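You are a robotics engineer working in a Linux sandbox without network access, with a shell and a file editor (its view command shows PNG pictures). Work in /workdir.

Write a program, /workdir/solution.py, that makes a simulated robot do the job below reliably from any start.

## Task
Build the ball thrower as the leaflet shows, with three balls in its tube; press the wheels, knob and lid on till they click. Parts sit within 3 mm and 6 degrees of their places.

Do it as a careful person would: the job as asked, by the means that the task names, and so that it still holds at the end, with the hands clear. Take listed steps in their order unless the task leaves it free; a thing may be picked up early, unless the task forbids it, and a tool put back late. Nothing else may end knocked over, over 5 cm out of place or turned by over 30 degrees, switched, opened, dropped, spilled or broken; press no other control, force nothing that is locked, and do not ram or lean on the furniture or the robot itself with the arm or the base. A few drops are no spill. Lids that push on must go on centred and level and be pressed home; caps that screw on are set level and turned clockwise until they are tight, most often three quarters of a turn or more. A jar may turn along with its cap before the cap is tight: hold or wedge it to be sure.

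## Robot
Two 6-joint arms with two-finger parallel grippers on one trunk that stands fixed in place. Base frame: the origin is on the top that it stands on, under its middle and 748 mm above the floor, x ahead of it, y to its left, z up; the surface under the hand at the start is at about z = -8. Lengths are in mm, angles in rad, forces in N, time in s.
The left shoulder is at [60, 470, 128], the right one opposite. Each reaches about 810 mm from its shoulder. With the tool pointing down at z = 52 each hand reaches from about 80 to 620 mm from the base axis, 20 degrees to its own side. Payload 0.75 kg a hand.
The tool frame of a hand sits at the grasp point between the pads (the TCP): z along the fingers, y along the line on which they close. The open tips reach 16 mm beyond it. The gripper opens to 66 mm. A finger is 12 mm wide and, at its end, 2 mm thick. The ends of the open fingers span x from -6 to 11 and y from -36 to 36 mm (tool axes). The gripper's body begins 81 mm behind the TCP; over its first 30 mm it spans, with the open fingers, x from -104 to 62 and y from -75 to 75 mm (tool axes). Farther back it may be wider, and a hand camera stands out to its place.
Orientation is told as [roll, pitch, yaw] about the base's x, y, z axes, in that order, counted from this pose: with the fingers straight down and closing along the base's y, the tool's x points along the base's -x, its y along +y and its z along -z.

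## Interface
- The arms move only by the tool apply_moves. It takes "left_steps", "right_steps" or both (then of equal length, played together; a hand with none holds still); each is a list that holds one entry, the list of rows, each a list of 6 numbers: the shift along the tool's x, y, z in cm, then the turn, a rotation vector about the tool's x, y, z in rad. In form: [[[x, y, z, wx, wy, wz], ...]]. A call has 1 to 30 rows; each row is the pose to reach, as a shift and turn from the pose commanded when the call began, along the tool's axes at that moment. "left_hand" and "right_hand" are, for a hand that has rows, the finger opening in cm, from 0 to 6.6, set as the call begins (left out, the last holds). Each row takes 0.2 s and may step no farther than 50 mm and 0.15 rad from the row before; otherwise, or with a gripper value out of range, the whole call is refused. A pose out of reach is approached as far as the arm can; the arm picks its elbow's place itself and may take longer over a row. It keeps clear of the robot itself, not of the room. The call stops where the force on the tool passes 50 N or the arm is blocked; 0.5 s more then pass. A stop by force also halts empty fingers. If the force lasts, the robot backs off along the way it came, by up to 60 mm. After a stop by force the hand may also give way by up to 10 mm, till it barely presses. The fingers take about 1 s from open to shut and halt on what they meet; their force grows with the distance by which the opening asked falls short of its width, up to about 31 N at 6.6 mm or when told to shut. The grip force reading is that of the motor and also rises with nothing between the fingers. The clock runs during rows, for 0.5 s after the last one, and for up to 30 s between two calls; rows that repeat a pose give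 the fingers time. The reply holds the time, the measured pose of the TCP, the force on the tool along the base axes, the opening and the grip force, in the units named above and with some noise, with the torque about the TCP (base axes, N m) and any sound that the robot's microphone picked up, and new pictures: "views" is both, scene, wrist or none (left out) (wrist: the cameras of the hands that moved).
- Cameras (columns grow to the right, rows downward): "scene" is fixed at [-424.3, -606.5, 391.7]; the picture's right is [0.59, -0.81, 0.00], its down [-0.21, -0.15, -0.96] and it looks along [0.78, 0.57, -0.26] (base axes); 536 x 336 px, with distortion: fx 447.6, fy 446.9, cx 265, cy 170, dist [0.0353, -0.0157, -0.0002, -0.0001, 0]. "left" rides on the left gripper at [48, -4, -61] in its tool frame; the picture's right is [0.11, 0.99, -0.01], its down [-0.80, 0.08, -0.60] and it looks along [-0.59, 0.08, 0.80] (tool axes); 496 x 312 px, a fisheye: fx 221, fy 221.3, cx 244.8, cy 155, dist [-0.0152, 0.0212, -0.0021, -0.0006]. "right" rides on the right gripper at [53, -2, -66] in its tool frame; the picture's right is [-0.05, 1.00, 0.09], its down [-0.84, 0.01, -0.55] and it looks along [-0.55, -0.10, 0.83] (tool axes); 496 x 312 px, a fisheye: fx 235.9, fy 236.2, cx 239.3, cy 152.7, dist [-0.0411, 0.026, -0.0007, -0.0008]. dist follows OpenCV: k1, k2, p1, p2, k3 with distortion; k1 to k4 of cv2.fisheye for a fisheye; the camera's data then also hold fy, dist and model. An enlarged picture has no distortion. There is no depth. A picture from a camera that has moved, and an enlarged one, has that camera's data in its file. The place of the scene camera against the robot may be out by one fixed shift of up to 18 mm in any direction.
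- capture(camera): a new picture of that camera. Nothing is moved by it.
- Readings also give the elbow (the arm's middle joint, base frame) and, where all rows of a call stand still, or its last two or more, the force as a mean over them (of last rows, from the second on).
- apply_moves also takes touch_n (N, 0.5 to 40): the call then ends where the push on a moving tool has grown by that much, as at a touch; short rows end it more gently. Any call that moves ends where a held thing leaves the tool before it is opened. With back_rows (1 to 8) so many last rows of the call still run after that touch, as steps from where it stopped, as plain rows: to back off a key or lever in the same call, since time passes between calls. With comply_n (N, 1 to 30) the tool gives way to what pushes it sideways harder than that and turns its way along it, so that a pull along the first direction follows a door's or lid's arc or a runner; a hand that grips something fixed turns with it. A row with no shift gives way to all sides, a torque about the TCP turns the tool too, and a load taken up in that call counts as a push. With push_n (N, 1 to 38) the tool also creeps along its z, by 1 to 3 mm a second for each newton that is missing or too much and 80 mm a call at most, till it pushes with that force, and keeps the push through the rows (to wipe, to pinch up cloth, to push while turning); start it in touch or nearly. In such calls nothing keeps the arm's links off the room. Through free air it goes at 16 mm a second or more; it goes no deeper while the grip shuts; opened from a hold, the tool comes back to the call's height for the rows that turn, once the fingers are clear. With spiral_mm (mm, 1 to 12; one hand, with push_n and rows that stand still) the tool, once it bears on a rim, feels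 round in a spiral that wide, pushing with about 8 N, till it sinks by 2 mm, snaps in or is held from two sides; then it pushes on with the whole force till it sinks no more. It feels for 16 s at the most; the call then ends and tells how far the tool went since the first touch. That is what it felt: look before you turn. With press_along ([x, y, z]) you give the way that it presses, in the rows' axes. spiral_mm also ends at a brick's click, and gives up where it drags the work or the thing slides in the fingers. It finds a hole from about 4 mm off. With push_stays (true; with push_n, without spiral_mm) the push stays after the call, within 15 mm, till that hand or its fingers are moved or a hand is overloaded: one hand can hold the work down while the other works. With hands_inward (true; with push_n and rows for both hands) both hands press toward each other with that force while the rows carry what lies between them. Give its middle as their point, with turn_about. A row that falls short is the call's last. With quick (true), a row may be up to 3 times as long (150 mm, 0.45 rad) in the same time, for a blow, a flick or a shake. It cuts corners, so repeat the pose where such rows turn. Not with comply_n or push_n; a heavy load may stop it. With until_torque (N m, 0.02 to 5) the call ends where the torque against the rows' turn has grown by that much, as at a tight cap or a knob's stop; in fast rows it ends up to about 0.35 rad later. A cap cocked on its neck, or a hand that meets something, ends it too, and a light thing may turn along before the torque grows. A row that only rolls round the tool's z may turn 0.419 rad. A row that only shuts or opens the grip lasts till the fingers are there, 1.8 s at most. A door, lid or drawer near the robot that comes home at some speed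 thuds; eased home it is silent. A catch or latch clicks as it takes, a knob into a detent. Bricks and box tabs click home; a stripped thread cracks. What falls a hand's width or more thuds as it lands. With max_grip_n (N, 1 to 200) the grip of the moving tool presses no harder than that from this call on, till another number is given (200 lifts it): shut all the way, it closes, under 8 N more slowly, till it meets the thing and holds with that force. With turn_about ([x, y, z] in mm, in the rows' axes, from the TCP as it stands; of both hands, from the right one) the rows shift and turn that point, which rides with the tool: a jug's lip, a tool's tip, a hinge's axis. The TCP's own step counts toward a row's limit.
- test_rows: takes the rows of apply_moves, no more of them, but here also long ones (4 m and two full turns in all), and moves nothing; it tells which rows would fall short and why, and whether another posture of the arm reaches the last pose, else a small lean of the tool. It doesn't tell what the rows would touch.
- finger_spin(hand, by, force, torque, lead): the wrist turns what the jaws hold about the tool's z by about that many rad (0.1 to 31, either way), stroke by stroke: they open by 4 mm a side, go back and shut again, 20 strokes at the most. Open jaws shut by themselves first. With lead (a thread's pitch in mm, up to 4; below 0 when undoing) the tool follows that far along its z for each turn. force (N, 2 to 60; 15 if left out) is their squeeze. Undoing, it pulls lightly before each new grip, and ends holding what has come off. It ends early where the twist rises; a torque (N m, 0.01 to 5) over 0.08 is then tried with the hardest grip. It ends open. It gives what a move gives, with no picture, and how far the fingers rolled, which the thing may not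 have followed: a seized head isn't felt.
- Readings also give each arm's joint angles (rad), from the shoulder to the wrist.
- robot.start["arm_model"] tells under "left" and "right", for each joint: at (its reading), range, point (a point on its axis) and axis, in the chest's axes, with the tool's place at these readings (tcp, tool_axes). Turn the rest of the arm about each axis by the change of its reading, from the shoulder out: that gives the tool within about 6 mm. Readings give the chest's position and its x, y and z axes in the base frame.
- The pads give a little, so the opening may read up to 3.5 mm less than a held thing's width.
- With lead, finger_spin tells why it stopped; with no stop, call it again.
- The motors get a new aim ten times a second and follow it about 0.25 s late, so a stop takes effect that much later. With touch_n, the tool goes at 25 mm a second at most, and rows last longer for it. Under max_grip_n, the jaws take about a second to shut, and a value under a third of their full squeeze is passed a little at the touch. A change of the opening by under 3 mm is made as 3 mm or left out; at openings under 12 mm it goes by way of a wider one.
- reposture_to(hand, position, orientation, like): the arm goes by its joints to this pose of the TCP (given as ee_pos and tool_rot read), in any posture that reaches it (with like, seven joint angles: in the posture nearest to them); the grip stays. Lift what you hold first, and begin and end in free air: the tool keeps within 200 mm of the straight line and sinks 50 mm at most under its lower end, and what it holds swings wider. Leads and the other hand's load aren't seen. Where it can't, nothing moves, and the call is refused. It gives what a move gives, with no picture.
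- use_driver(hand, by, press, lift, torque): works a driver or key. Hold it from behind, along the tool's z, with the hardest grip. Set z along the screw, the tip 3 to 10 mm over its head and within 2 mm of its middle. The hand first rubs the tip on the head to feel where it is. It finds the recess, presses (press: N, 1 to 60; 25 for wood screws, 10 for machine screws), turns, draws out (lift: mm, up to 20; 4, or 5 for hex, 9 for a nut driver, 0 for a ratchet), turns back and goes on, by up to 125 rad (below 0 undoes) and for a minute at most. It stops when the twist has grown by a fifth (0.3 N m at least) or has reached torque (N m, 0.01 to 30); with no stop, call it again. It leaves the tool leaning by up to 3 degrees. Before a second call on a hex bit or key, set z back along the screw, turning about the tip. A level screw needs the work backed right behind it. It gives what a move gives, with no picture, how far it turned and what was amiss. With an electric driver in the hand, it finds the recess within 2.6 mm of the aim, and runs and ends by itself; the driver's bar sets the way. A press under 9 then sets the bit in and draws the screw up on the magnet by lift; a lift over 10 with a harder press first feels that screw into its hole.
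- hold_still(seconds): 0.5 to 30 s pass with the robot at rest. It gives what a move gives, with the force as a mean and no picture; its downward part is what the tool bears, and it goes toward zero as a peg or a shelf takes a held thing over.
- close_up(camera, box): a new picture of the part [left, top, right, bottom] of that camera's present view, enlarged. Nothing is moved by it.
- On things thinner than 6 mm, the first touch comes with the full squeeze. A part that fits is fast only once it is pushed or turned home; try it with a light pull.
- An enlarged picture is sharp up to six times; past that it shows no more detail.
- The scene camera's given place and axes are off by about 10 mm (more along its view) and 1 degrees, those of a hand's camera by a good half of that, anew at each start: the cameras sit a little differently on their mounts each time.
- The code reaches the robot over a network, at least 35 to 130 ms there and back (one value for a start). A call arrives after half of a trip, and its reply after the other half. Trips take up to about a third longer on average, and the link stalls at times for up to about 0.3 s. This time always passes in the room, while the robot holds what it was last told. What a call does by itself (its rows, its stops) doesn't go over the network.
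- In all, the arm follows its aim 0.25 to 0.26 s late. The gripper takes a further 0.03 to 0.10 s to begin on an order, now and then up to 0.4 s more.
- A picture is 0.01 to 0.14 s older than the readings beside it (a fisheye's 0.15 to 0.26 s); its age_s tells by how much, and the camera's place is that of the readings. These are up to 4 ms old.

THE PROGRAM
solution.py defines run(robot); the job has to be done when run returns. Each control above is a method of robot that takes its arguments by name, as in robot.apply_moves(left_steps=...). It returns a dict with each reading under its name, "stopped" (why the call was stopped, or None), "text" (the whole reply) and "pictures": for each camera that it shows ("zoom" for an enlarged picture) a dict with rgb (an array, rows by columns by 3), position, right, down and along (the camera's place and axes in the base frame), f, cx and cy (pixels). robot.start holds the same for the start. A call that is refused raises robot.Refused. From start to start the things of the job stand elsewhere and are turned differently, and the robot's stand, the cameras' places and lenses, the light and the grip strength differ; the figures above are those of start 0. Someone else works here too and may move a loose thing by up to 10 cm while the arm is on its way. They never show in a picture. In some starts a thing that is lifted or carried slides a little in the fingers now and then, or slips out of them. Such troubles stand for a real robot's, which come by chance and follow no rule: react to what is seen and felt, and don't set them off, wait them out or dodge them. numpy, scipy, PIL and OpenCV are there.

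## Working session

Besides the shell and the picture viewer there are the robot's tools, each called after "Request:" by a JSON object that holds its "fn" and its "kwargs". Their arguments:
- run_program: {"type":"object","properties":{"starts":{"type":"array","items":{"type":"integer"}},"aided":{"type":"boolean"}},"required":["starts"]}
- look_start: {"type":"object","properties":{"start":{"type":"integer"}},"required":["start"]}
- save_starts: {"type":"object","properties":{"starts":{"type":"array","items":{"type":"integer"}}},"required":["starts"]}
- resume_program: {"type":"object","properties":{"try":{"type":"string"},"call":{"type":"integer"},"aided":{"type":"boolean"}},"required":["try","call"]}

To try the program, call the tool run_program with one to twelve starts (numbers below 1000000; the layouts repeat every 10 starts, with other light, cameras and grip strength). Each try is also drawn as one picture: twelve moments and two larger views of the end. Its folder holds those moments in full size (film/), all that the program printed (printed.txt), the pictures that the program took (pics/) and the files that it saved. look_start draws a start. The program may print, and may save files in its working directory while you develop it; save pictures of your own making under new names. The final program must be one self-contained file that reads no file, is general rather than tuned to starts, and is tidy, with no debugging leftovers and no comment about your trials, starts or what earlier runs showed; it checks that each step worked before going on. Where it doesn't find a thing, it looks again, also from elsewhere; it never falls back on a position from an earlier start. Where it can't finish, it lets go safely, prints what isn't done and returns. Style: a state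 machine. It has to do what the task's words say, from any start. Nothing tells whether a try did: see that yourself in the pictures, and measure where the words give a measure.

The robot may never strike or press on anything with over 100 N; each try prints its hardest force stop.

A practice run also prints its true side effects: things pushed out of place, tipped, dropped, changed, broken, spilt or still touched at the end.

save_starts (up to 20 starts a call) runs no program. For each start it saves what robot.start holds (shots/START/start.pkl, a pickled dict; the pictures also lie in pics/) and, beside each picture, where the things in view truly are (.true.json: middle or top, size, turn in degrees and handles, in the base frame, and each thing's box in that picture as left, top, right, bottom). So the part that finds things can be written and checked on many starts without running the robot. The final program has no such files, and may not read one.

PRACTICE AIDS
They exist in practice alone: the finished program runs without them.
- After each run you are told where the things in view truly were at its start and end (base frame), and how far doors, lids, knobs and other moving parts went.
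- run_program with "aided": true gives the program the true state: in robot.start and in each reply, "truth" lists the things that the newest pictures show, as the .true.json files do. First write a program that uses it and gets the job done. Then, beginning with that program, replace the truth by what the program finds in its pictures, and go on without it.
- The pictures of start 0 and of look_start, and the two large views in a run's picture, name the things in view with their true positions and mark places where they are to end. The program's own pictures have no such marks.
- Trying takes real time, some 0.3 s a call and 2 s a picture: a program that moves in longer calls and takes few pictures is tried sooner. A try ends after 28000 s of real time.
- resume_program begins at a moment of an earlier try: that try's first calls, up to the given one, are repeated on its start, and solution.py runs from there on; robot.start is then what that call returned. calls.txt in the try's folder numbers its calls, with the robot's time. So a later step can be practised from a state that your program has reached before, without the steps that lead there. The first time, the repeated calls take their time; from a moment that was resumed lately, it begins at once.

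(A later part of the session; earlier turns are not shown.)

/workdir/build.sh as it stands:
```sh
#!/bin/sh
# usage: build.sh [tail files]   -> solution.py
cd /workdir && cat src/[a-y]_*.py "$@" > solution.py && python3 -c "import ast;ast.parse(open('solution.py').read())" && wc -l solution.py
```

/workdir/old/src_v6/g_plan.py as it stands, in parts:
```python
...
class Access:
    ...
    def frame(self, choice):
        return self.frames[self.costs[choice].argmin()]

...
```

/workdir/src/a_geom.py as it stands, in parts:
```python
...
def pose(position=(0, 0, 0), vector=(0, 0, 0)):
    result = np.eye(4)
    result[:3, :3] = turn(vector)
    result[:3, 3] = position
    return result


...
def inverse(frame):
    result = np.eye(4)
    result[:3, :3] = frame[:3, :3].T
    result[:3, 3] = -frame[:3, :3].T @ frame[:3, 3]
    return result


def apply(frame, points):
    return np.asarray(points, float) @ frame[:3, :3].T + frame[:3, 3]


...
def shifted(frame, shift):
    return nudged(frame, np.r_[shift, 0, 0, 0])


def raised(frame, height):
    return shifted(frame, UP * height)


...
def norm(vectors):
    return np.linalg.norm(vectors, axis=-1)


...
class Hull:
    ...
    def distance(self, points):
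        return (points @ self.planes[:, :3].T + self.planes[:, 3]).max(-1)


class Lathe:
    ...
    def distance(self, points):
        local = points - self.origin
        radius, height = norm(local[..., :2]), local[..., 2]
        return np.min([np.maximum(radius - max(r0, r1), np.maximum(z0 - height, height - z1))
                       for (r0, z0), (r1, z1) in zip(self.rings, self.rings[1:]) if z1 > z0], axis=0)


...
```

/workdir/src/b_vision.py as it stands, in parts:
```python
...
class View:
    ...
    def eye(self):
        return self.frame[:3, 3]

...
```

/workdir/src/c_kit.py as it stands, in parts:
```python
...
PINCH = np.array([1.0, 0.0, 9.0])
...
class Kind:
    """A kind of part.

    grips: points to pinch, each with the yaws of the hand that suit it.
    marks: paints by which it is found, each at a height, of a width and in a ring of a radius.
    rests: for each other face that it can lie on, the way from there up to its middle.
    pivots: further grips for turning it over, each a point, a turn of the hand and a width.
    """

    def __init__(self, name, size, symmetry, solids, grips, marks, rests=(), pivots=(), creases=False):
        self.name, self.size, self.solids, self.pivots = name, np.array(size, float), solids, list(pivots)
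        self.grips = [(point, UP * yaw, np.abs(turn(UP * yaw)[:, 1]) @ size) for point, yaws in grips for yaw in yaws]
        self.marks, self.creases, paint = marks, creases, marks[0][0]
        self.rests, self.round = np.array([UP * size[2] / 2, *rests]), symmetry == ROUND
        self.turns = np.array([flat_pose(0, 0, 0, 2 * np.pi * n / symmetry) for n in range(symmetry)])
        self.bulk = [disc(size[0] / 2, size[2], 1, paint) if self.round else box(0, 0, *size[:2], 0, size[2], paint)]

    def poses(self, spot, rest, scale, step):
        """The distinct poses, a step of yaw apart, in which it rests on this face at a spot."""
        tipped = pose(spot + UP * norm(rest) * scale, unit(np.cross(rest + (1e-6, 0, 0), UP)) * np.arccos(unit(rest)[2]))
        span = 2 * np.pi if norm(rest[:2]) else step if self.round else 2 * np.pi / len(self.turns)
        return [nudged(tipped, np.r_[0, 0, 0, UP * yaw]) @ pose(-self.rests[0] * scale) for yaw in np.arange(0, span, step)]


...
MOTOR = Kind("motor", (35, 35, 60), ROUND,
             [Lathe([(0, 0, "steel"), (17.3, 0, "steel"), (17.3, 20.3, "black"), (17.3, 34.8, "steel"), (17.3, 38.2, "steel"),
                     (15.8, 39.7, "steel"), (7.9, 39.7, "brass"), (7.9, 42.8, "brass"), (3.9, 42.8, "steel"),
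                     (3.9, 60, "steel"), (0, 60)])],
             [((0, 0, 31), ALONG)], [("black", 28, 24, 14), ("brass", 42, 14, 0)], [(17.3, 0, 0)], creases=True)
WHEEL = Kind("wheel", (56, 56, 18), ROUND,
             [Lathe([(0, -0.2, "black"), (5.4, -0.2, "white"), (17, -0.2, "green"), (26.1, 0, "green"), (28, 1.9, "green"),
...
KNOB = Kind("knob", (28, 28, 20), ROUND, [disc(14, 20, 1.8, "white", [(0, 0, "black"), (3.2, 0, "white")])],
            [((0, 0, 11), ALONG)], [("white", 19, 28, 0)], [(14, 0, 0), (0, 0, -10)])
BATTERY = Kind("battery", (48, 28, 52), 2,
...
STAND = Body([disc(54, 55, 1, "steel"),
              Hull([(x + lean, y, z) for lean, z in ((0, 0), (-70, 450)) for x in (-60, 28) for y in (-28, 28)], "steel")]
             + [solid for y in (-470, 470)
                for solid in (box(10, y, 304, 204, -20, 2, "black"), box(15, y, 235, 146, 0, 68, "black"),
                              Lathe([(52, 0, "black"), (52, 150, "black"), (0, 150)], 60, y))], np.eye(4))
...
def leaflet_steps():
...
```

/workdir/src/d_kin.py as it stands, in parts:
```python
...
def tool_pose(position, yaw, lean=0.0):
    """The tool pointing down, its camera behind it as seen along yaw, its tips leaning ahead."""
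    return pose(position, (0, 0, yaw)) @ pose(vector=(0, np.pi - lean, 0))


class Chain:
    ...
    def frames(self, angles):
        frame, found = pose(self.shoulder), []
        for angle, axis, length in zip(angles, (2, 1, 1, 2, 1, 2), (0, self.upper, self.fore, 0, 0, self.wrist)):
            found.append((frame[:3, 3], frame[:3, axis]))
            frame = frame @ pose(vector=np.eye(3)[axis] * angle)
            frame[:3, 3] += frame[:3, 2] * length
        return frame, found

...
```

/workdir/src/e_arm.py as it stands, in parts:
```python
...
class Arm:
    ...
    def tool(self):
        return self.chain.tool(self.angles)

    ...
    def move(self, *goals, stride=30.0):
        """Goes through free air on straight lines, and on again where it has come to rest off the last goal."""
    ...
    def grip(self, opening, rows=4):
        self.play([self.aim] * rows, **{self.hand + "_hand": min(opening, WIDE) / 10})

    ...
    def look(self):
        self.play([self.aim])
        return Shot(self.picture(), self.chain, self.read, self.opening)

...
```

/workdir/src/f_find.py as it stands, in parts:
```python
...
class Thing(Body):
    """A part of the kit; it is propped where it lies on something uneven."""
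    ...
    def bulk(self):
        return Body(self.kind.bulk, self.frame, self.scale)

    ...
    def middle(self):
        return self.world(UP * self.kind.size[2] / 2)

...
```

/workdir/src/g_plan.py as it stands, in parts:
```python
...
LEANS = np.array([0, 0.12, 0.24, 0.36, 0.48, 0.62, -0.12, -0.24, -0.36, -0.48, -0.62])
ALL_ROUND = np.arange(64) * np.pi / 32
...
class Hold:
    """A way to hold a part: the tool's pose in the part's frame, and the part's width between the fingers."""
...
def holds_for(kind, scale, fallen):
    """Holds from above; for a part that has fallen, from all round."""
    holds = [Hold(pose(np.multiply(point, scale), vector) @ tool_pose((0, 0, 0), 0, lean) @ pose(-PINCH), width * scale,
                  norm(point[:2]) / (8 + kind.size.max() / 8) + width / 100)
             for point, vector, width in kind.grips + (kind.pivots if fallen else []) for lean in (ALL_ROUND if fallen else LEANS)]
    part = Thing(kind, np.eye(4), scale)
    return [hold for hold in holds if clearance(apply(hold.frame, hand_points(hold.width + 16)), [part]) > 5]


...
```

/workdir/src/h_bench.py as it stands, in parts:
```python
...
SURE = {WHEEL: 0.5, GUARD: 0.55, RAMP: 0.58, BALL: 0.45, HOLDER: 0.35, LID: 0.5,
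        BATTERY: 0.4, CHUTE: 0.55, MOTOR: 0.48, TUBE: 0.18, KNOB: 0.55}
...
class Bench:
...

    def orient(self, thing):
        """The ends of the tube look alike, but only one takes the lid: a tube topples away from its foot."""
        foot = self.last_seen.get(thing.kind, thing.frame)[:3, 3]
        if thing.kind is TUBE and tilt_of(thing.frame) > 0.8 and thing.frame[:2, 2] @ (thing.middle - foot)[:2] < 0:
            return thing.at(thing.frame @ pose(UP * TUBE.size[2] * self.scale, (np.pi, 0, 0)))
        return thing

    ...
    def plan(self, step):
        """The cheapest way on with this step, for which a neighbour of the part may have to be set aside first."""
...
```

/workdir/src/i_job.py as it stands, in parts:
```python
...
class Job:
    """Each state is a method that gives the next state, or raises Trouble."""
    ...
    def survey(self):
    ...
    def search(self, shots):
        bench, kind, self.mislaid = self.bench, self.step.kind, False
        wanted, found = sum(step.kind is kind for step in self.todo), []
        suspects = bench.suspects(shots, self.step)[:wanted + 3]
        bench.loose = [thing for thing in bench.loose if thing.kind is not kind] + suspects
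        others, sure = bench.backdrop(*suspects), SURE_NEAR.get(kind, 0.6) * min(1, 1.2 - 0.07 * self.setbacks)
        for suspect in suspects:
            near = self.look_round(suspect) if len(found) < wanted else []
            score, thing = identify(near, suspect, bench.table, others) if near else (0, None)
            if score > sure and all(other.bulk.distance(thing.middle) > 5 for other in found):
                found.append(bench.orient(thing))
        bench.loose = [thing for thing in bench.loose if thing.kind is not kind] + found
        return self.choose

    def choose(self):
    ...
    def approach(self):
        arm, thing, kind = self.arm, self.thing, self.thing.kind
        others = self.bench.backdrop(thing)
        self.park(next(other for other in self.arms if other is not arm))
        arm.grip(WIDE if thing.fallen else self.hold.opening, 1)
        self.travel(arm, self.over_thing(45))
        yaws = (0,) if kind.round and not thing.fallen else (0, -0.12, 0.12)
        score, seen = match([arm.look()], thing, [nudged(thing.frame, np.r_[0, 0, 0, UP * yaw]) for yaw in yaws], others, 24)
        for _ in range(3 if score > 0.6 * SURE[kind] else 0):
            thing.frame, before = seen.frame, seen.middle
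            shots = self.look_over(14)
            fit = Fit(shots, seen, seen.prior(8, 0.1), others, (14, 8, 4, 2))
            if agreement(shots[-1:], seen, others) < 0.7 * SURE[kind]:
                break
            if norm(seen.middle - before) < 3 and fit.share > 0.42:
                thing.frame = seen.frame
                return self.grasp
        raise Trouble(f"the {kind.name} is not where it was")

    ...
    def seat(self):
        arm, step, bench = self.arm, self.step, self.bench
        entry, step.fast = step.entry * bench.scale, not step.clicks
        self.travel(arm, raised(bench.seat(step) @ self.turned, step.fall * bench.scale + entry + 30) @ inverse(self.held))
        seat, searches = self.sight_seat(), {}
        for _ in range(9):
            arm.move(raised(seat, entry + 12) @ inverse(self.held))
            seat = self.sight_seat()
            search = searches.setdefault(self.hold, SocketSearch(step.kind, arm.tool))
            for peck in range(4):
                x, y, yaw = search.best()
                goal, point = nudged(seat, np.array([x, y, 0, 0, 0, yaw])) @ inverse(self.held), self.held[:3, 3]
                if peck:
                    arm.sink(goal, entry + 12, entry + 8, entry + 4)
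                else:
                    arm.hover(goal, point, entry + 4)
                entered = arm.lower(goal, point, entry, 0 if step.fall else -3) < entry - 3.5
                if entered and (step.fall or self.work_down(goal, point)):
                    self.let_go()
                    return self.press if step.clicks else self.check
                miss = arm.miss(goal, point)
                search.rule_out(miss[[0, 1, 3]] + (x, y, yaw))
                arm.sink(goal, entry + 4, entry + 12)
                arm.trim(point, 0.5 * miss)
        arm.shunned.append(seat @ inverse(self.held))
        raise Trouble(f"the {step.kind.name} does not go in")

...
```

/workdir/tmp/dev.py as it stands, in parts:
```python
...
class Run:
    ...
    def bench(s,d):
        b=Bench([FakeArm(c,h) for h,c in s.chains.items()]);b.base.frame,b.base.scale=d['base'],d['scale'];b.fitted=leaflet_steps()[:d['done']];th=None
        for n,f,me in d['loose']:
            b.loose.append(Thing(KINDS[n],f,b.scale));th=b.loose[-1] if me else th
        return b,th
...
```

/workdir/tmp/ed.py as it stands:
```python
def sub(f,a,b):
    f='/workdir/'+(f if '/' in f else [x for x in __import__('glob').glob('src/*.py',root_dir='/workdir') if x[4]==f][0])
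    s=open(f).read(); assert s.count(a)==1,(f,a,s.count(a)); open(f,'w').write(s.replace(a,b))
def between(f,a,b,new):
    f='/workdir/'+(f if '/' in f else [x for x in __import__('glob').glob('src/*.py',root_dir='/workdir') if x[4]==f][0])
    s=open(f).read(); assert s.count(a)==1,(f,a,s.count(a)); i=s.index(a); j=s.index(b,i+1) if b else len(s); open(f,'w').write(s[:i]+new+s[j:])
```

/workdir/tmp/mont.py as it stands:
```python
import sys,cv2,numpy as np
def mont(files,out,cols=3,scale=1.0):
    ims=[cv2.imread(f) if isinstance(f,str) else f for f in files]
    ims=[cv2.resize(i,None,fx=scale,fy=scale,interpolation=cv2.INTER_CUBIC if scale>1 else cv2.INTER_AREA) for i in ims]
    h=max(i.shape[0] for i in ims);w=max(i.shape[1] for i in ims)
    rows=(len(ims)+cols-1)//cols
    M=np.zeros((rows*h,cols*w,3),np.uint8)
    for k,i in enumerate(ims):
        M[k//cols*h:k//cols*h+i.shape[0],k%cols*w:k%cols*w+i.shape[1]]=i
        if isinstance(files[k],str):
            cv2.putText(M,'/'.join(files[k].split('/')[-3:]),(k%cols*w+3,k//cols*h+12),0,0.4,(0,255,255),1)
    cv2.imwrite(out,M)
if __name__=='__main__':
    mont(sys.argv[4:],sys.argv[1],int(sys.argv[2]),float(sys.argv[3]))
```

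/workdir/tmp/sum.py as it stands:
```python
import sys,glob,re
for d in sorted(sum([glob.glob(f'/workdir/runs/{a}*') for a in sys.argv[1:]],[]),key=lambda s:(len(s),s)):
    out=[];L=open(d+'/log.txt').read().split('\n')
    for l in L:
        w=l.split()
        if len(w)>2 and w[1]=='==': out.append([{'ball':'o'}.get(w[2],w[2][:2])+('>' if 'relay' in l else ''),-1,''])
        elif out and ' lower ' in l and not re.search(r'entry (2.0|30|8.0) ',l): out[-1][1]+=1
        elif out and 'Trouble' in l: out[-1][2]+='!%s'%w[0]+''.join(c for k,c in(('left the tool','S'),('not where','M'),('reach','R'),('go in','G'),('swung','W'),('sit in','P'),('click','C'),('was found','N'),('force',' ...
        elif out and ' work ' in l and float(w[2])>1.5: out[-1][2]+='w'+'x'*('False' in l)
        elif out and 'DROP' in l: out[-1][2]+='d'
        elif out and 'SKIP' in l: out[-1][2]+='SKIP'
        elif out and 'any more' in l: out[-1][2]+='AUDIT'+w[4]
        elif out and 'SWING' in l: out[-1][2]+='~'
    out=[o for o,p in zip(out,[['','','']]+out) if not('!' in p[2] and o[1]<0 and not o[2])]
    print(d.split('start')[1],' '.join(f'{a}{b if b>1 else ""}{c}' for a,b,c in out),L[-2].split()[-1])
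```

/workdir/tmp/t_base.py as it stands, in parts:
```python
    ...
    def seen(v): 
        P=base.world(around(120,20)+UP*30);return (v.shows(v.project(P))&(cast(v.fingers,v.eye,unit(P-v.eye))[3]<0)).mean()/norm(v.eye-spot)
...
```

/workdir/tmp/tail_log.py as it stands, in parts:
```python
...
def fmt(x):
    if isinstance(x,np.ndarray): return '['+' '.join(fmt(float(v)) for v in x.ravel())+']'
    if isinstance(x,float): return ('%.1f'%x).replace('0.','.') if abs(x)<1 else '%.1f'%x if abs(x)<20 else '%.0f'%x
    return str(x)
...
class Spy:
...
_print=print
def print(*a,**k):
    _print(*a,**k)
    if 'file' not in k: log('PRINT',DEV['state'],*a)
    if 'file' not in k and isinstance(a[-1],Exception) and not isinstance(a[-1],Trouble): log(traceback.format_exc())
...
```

```bash
cd /workdir && cat > tmp/e7.py <<'E'
from ed import *
sub('c','''[("black", 28, 24, 14), ("brass", 42, 14, 0)], [(17.3, 0, 0)], creases=True)''','''[("black", 28, 24, 14), ("brass", 42, 14, 0)], [(17.3, 0, 0)],
             [((0, -16, 19.85), (np.pi / 2, 0, 0), 39.7)], creases=True)''')
sub('c','''[("white", 19, 28, 0)], [(14, 0, 0), (0, 0, -10)])''','''[("white", 19, 28, 0)], [(14, 0, 0), (0, 0, -10)], [((0, -4, 10), (np.pi / 2, 0, 0), 20)])''')
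sub('c','pivots: further grips for turning it over, each','pivots: further grips for when it has fallen, each')
between('g','    holds = [Hold(pose(np.multiply','    part = Thing(kind, np.eye(4), scale)','''    grips = list(itertools.product(kind.grips, ALL_ROUND if fallen else LEANS))
    if fallen:
        grips += itertools.product(kind.pivots, [0.0] if kind.round else ALL_ROUND)
    holds = [Hold(pose(np.multiply(point, scale), vector) @ tool_pose((0, 0, 0), 0, lean) @ pose(-PINCH), width * scale,
                  norm(point[:2]) / (8 + kind.size.max() / 8) + width / 100) for (point, vector, width), lean in grips]
''')
sub('i','''            if score > sure and all(other.bulk.distance(thing.middle) > 5 for other in found):''','''            if score > sure and bench.has_room(thing, found):''')
sub('h','''    def orient(self, thing):''','''    def has_room(self, thing, others):
        """Whether a thing can be where it seems to be, not sunk in the table, the robot's stand or one of the others."""
        distances = [body.distance(thing.middle) for body in (STAND, *(other.bulk for other in others))]
        return min(distances) > 5 and thing.middle[2] - self.table > 0.5 * norm(thing.kind.rests).min()

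    def orient(self, thing):''')
sub('i','for _ in range(9):','for _ in range(3 + self.setbacks):')
sub('i','''        for _ in range(3 if score > 0.6 * SURE[kind] else 0):''','''        there = score > 0.6 * SURE[kind] and norm(seen.middle - thing.middle) < 12 + 3 * self.setbacks
        for _ in range(3 if there else 0):''')
E
cd tmp && python3 e7.py && cat > t33.py <<'E'
from dev import *
r=Run('040_start46');d=[d for d in r.S if d['n']==716][0];b,th=r.bench(d)
for s in(.9,.95,1.1): print([sum(h.width>.99*w*s and h.width<1.01*w*s for h in holds_for(k,s,True)) for k,w in((MOTOR,39.7),(KNOB,20))])
t=time.time();cost,legs=b.plan(leaflet_steps()[2]);print(cost,time.time()-t)
for l in legs:
    a,h,f,g=l.choice;print(l.cost,a,l.start.holds[h].width,(l.start.frames[f]@l.start.holds[h].frame)[:3,2:].T.ravel(),l.goal.frames[g][:3,2:].T.ravel())
E
python3 t33.py
```

```text
[np.int64(1), np.int64(1)]
[np.int64(1), np.int64(1)]
[np.int64(0), np.int64(1)]
10.382814184617644 14.083695888519287
2.032798630811328 1 37.853813751157986 [   0.      0.     -1.    246.9  -129.8    37.85] [  -0.87    0.5     0.    164.84 -270.19   15.13]
4.350015553806316 1 33.37237988137354 [   0.55   -0.31   -0.77  133.54 -252.31   21.45] [   0.      0.      1.    140.   -196.     -1.37]
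```

```bash
cd /workdir && sed -i 's/((0, -16, 19.85), (np.pi \/ 2, 0, 0), 39.7)/((0, -16, 20.5), (np.pi \/ 2, 0, 0), 41)/' src/c_kit.py && sed -i 's/(MOTOR,39.7)/(MOTOR,41)/' tmp/t33.py && (cd tmp && python3 t33.py && python3 mkresume.py 040_start46:247 > tail_res.py) && ./build.sh tmp/tail_log.py tmp/tail_res.py && sed -n 243,250p runs/040_start46/calls.txt
```

```text
[np.int64(1), np.int64(1)]
[np.int64(1), np.int64(1)]
[np.int64(1), np.int64(1)]
10.400670915132194 13.957787275314331
2.050655361325879 1 39.093359289609005 [   0.      0.     -1.    247.51 -129.72   37.85] [  -0.87    0.5     0.    164.84 -270.19   15.13]
4.350015553806316 1 33.37237988137354 [   0.55   -0.31   -0.77  133.54 -252.31   21.45] [   0.      0.      1.    140.   -196.     -1.37]
2059 solution.py
243 356.3 s capture
244 357.9 s apply_moves
245 359.1 s apply_moves
246 361.1 s apply_moves
247 362.7 s apply_moves
248 364.4 s apply_moves
249 368.4 s apply_moves
250 370.0 s apply_moves
```

Request:
{"fn": "resume_program", "kwargs": {"try": "040_start46", "call": 247, "aided": true}}

```text
start 46: the program ran to its end; ended at 3369 s after 6251 calls; force stops 0; side effects: none; picture: runs/041_start46/film.png
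truly, at the start (base frame, mm): thrower base middle [259.0, 22.0, 58.0], turned -89.0 degrees; white ball chute middle [186.0, 290.0, 16.0], turned -85.0 degrees; wheel motor middle [199.0, -140.0, 27.0], turned -118.0 degrees; wheel motor middle [66.0, -117.0, 27.0], turned -143.0 degrees; orange ramp middle [355.0, -255.0, 24.0], turned -70.0 degrees; red wheel guard middle [493.0, -188.0, 39.0], turned -40.0 degrees; battery pack middle [228.0, 399.0, 23.0], turned -60.0 degrees; clear feed tube middle [291.0, 381.0, 60.0], turned -72.0 degrees; yellow practice ball middle [400.0, 407.0, 27.0], turned -98.0 degrees; yellow practice ball middle [389.0, 334.0, 27.0], turned 172.0 degrees; yellow practice ball middle [379.0, 261.0, 27.0], turned -65.0 degrees; green throwing wheel middle [270.0, -173.0, 6.0], turned -111.0 degrees; green throwing wheel middle [360.0, -190.0, 6.0], turned -107.0 degrees; white speed knob middle [286.0, 225.0, 7.0], turned -102.0 degrees; blue tube lid middle [264.0, 295.0, 7.0], turned -95.0 degrees; ball holder middle [389.0, 334.0, 4.0], turned -98.0 degrees
truly, at the end (base frame, mm): thrower base middle [259.0, 22.0, 58.0], turned -89.0 degrees; white ball chute middle [259.0, 13.0, 45.0], turned -89.0 degrees; wheel motor middle [214.0, -17.0, 55.0], turned 41.0 degrees; wheel motor middle [304.0, -16.0, 55.0], turned 126.0 degrees; orange ramp middle [259.0, -75.0, 52.0], turned -90.0 degrees; red wheel guard middle [260.0, -17.0, 68.0], turned -89.0 degrees; battery pack middle [191.0, 108.0, 51.0], turned -89.0 degrees; clear feed tube middle [258.0, 107.0, 164.0], turned -118.0 degrees; yellow practice ball middle [182.0, 475.0, 17.0], turned 157.0 degrees; yellow practice ball middle [257.0, 106.0, 120.0], turned 130.0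 degrees; yellow practice ball middle [258.0, 108.0, 159.0], turned -101.0 degrees; green throwing wheel middle [214.0, -17.0, 77.0], turned -122.0 degrees; green throwing wheel middle [304.0, -16.0, 77.0], turned -169.0 degrees; blue tube lid middle [264.0, 295.0, 7.0], turned -95.0 degrees; ball holder middle [388.0, 341.0, 4.0], turned -98.0 degrees
Trouble: the ball is not in the fingers
Trouble: the left arm stopped: out of reach
Trouble: the left arm stopped: out of reach
Trouble: there is no way to bring the ball to its place
Trouble: there is no way to bring the ball to its place
Trouble: there is no way to bring the ball to its place
Trouble: there is no way to bring the ball to its place
Not done: ball, lid
```

```bash
cd /workdir && python3 tmp/sum.py 041; grep -v -E "  fit base|SURVEY|crowding" runs/041_start46/log.txt | awk '/== ball/{c++} c>=3' | cut -c1-170 | head -40; grep -c crowding runs/041_start46/log.txt; grep -v -E "  fit |SURVEY|crowding" runs/041_start46/log.txt | head -20 | cut -c1-150
```

```text
46 mo> mo> mo2 wh wh3 ra4 gu~ kn tu> ba tu o o o!3444 o!3920R o!4421R!4871!5322!5780!6247 2310
3409 == ball left  lean 0.12  t 1316
3414   match [-.4 7.6 -2.0 -.0 .0 -.0] 0.90
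3417   fit ball [.3 -.3 -.6] [-.0 -.0 -.0] 1.00 45 agree 0.91
3435   lower [-.8 .5 .3 1.8] entry 38 F 1.0
3437   cradle 36.4 37.0 F .0
3439   fit ball [.6 .3 -.6] [.0 -.0 -.0] 0.92 66 agree 0.94 [4.0 1.8 -2.0] 0
3439   HOLDBALL grasp True [-.3 .3 -4.5] [3.1 1.8 -5.9]
3444   fit ball [-7.1 -.3 3.9] [-.0 .0 .0] 0.18 12 agree 0.00 [22 -.4 -5.6] 41
3444   HOLDBALL grasp False [-.3 .3 -4.5] [232 6.0 6.3]
3444 PRINT grasp Trouble: the ball is not in the fingers
3445   MOVED yellow practice ball [182 475 17.0] tilt 78 from [399 411 27]
3447   fit ball [-7.1 -.3 4.0] [-.0 .0 .0] 0.18 12 agree 0.00
3447   HOLDBALL recover False [-.3 .3 -4.5] [232 6.0 6.3]
3541  IDENT ball 4 0.82 [187 474 17.6] up [.0 -.0 1.0]  true [4.6 -1.2 .6] 78
3910 plan 28.4 1
3910 == ball left  lean 0.24  t 1499
3915   match [.6 -.2 -1.6 -.0 -.0 -.0] 0.83
3918   fit ball [.2 -.2 -.5] [.0 -.0 -.0] 1.00 44 agree 0.86
3920   TEXT grasp ["left hand out of reach, approached as far as the arm can: row 3 (row 3: the arm would meet the robot's body; short by 7.0 mm and 0.017 rad)"]
3920 PRINT grasp Trouble: the left arm stopped: out of reach
4015  IDENT ball 4 0.82 [187 474 17.8] up [.0 .0 1.0]  true [4.6 -1.3 .8] 78
4412 plan 32.5 1
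4412 == ball left  lean 0.62  t 1675
4417   match [.5 -.3 -1.4 -.0 -.0 -.0] 0.83
4420   fit ball [-.0 .2 -.1] [.0 -.0 -.0] 1.00 43 agree 0.86
4421   TEXT grasp ["left hand out of reach, approached as far as the arm can: row 1 (row 1: the arm would meet the robot's body; short by 5.0 mm and 0.017 rad)"]
4421 PRINT grasp Trouble: the left arm stopped: out of reach
4513  IDENT ball 4 0.81 [187 474 17.5] up [-.0 -.0 1.0]  true [4.6 -1.3 .5] 78
4871 plan 50.0 1
4871 PRINT choose Trouble: there is no way to bring the ball to its place
4967  IDENT ball 4 0.80 [186 474 17.2] up [.0 .0 1.0]  true [4.4 -1.3 .2] 78
5322 plan 53.3 1
5322 PRINT choose Trouble: there is no way to bring the ball to its place
5419  IDENT ball 4 0.81 [187 474 17.5] up [.0 -.0 1.0]  true [4.7 -1.2 .5] 78
5780 plan 50.2 1
5780 PRINT choose Trouble: there is no way to bring the ball to its place
5880  IDENT ball 4 0.81 [187 474 17.6] up [.0 -.0 1.0]  true [4.6 -1.4 .6] 78
6247 plan 55.5 1
6247 PRINT choose Trouble: there is no way to bring the ball to its place
6251 PRINT finish Not done: ball, lid
1230
88  IDENT motor 3 0.68 [161 560 -1.0] up [1.0 .0 -.0] propped true [-143 576 -56] 0
109  IDENT motor 4 0.58 [256 -128 13.6] up [1.0 .0 .0]  true [1.4 1.4 -.4] 90
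109 plan 10.5 2
109 == motor right relay [165 -270 15.1] lean 1.57 fallen t 187
115   match [-.4 -.4 -.9 -.0 -.0 -18.0] 0.65
132   lower [-1.0 .5 1.0 -.1] entry 8.0 F 2.0
145   lower [.2 -1.5 7.6 -2.8] entry 30 F 1.1
150   lower [.0 1.6 -2.2 16.4] entry 5.0 F 37
154 plan 4.4 1
154 == motor right relay [140 -196 -1.4] lean 0.88 fallen t 237
159   match [-9.4 -.4 -3.2 .0 .0 -27] 0.75
178   lower [.0 -.0 1.8 -1.6] entry 21 F 1.9
192   lower [-1.0 -1.1 7.2 3.4] entry 30 F .1
196   lower [-.6 2.1 -.3 -2.5] entry 5.0 F 15.0
281 plan 15.7 1
281 == motor right  lean 0.12  t 284
287   match [1.6 1.3 -.5 -.0 -.0 -.0] 0.67
307   lower [.4 -.9 1.0 -.2] entry 35 F 1.1
330   lower [-.2 .5 13.6 -.9] entry 16.2 F 14.7
338   lower [-.7 -.3 -.2 4.5] entry 16.2 F 7.7
```

```bash
cd /workdir && ls runs/041_start46/ | grep -E "d34|d33[3-9]"; grep -E "cradle|HOLDBALL" runs/041_start46/log.txt | head -12; awk '$1>=3680 && $1<=3694' runs/041_start46/calls.txt; python3 - <<'E'
import cv2,glob,numpy as np
fs=sorted(glob.glob('/workdir/runs/041_start46/d34[34]*'))[:2]+sorted(glob.glob('/workdir/runs/041_start46/d33*grasp_ball*'))[-2:]
print(fs);im=[cv2.resize(cv2.imread(f),None,fx=.6,fy=.6,interpolation=cv2.INTER_AREA) for f in fs]
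cv2.imwrite('/workdir/tmp/o.png',np.vstack([np.hstack(im[:2]),np.hstack(im[2:])]))
E
grep -h -A3 -E "cradle" runs/040*/log.txt | grep cradle | awk '{printf "%.1f ", $4-$3}'; echo; grep -h HOLDBALL runs/040*/log.txt | grep grasp | sed -E 's/.*True \[([^]]*)\].*/\1/' | paste - - 
```

```text
d3346_approach_ball.jpg
d3368_grasp_ball.jpg
d3373_grasp_ball.jpg
d3380_seat_ball.jpg
d3385_seat_ball.jpg
d3402_check_ball.jpg
d3417_approach_ball.jpg
d3439_grasp_ball.jpg
d3444_grasp_ball.jpg
d3447_recover_ball.jpg
3289   cradle 36.4 37.0 F 1.1
3291   HOLDBALL grasp True [1.0 1.0 -6.0] [4.5 1.8 -7.2]
3296   HOLDBALL grasp True [1.5 -.2 -.0] [5.0 1.0 -1.5]
3304   HOLDBALL seat True [1.5 -.2 .0] [3.8 -3.4 -.8]
3309   HOLDBALL seat True [1.5 -.2 .0] [4.1 -2.9 -.1]
3366   cradle 36.4 37.0 F .1
3368   HOLDBALL grasp True [.0 -1.2 -4.5] [3.7 -1.3 -5.8]
3373   HOLDBALL grasp True [-.9 -.2 .0] [2.4 -.1 -1.1]
3380   HOLDBALL seat True [-.9 -.2 .1] [2.0 -3.0 -.5]
3385   HOLDBALL seat True [-.9 -.2 .1] [1.4 -3.4 -1.0]
3437   cradle 36.4 37.0 F .0
3439   HOLDBALL grasp True [-.3 .3 -4.5] [3.1 1.8 -5.9]
3680 2064.8 s apply_moves
3681 2065.8 s apply_moves
3682 2066.8 s apply_moves
3683 2068.0 s apply_moves
3684 2069.0 s apply_moves
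3685 2069.8 s apply_moves
3686 2069.9 s capture
3687 2072.0 s apply_moves
3688 2072.8 s apply_moves
3689 2072.9 s capture
3690 2073.7 s apply_moves
3691 2073.8 s capture
3692 2075.1 s apply_moves
3693 2075.9 s apply_moves
3694 2076.0 s capture
['/workdir/runs/041_start46/d3439_grasp_ball.jpg', '/workdir/runs/041_start46/d3444_grasp_ball.jpg', '/workdir/runs/041_start46/d3368_grasp_ball.jpg', '/workdir/runs/041_start46/d3373_grasp_ball.jpg']
-0.1 0.2 0.2 0.3 0.3 0.3 0.4 -0.2 -0.2 0.0 0.3 0.0 0.4 0.0 0.0 -0.5 -0.1 -0.1 -0.2 -0.2 -0.2 
1.9 -1.0 -4.5	2.6 -.2 -.5
1.0 .8 -4.4	1.4 -.2 -.3
2.2 -1.2 -4.6	2.9 -.2 -.1
3.2 .7 -4.2	2.1 -.2 .2
1.5 .8 -5.1	.0 -.2 .3
1.9 .1 -5.5	3.5 -.2 .4
2.2 1.0 -5.2	3.3 -.1 1.5
1.4 -1.1 -6.6	2.0 -.1 .2
1.1 .9 -6.6	1.3 -.1 .1
.4 .9 -3.6	1.4 .2 -.7
1.6 .9 -3.3	-.1 .2 -.6
1.7 .2 -4.7	-.6 .2 -.5
2.7 -.7 -6.1	3.2 .5 .1
2.2 -.3 -4.5	1.5 .5 .3
3.4 .7 -3.5	3.5 .5 .3
2.0 -.1 -2.8	2.0 -.0 -.2
.8 .8 -4.0	.6 -.0 .1
1.3 -.8 -3.8	1.2 -.0 .1
.9 .3 -5.4	.3 -.0 .0
1.0 .2 -5.4	-.2 -.0 .2
2.0 -.0 -4.1	.7 -.0 .1
```

View /workdir/tmp/o.png

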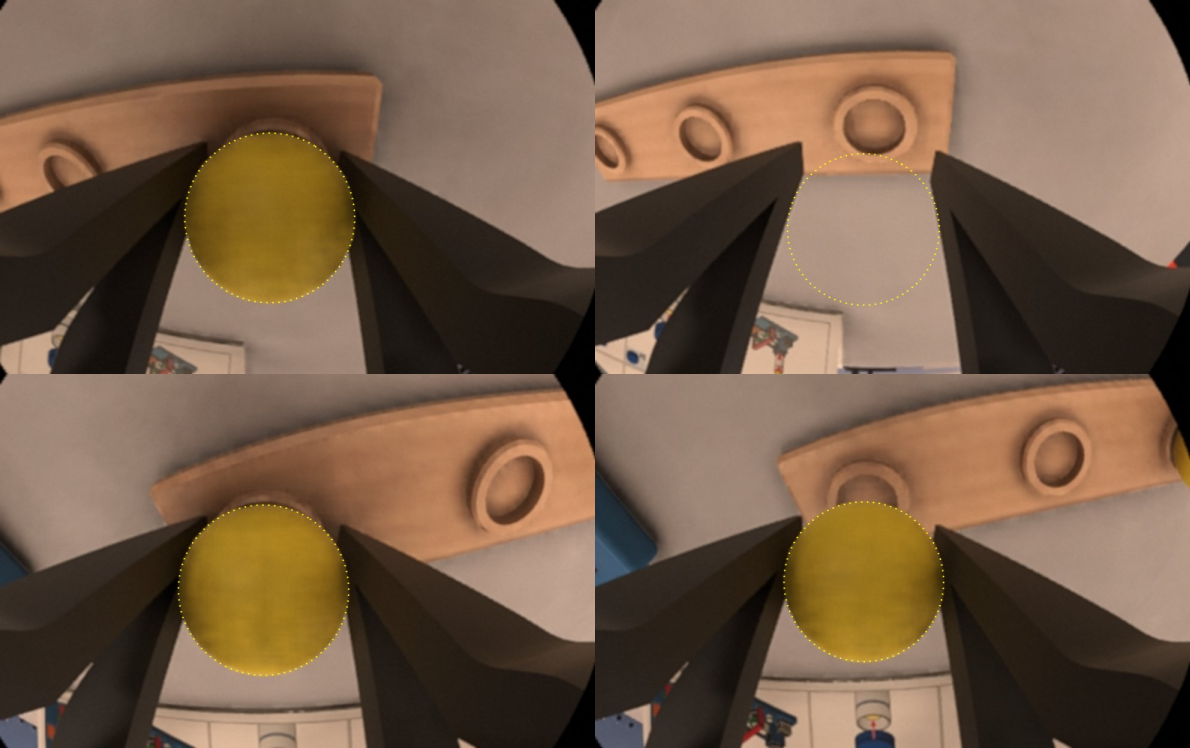

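```bash
cd /workdir && cat > tmp/tail_ball3.py <<'E'

def run(robot):
    DEV['t0']=time.time();job=DEV['job']=Job(Spy(robot));job.survey();job.todo=job.todo[10:];job.choose();arm=job.arm;F=open('exp.txt','w');rng=np.random.default_rng(int(job.bench.scale*1e6))
    def soft(f,*a,**k):
        try: f(*a,**k)
        except Trouble: ev.append('S')
        ops.append(arm.opening)
    def where():
        t=min((t for t in DEV['last']['truth'] if 'practice' in t['name']),key=lambda t:norm(t['centre']-arm.tool[:3,3]));return apply(inverse(arm.tool),np.array(t['centre'])+off),np.array(t['centre'])
    for ball in range(3):
        job.approach();thing=job.thing;D=job.hold.width;off=0;c0=where()[1];off=thing.middle-c0;c=c0;DEV['state']='grasp'
        for n in range(28):
            s=(1.1,1.7,2.3,2.9)[n%4] if ball<2 else (1.7,2.3)[n%2];x=(1,-2)[n//4%2];ev=[];ops=[]
            goal=shifted(thing.frame,c-c0)@job.hold.frame@pose(PINCH-(x,0,-3))
            soft(arm.hover,goal,PINCH,42 if n==0 else 10);soft(arm.lower,goal,PINCH,38 if n==0 else 6,0,force=7);p=where()[0]
            soft(arm.close_gently,D-s);p0=where()[0];ops=ops[-1:]
            soft(arm.move,raised(arm.tool,30),stride=12);p1=where()[0]
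            if p1[2]<15: soft(arm.move,shifted(goal,(-30,0,60)),shifted(goal,(0,-30,60)),raised(goal,30),stride=8)
            else: robot.hold_still(seconds=2)
            arm.look();p2,c=where()
            if p2[2]<15 and norm(p2[:2])<15:
                back=shifted(thing.frame,-p2@arm.tool[:3,:3].T+(x,0,-3)@arm.tool[:3,:3].T)@job.hold.frame@pose(PINCH-(x,0,-3))
                soft(arm.hover,back,PINCH,14);soft(arm.lower,back,PINCH,8,-2)
            _print(ball,n,s,x,'%.2f'%np.arccos(-goal[2,2]),fmt(p),fmt(p0),fmt(p1),fmt(p2),fmt(D-np.array(ops)),''.join(ev),file=F,flush=True)
            soft(arm.grip,D+14,2);c=where()[1]
            if norm(c-c0)>14 or norm(p2)>45: break
        arm.grip(job.hold.opening);arm.move(raised(goal,60));job.bench.loose.remove(thing)
        if ball<2: job.choose()
E
./build.sh tmp/tail_log.py tmp/tail_ball3.py
```

```text
2065 solution.py
```

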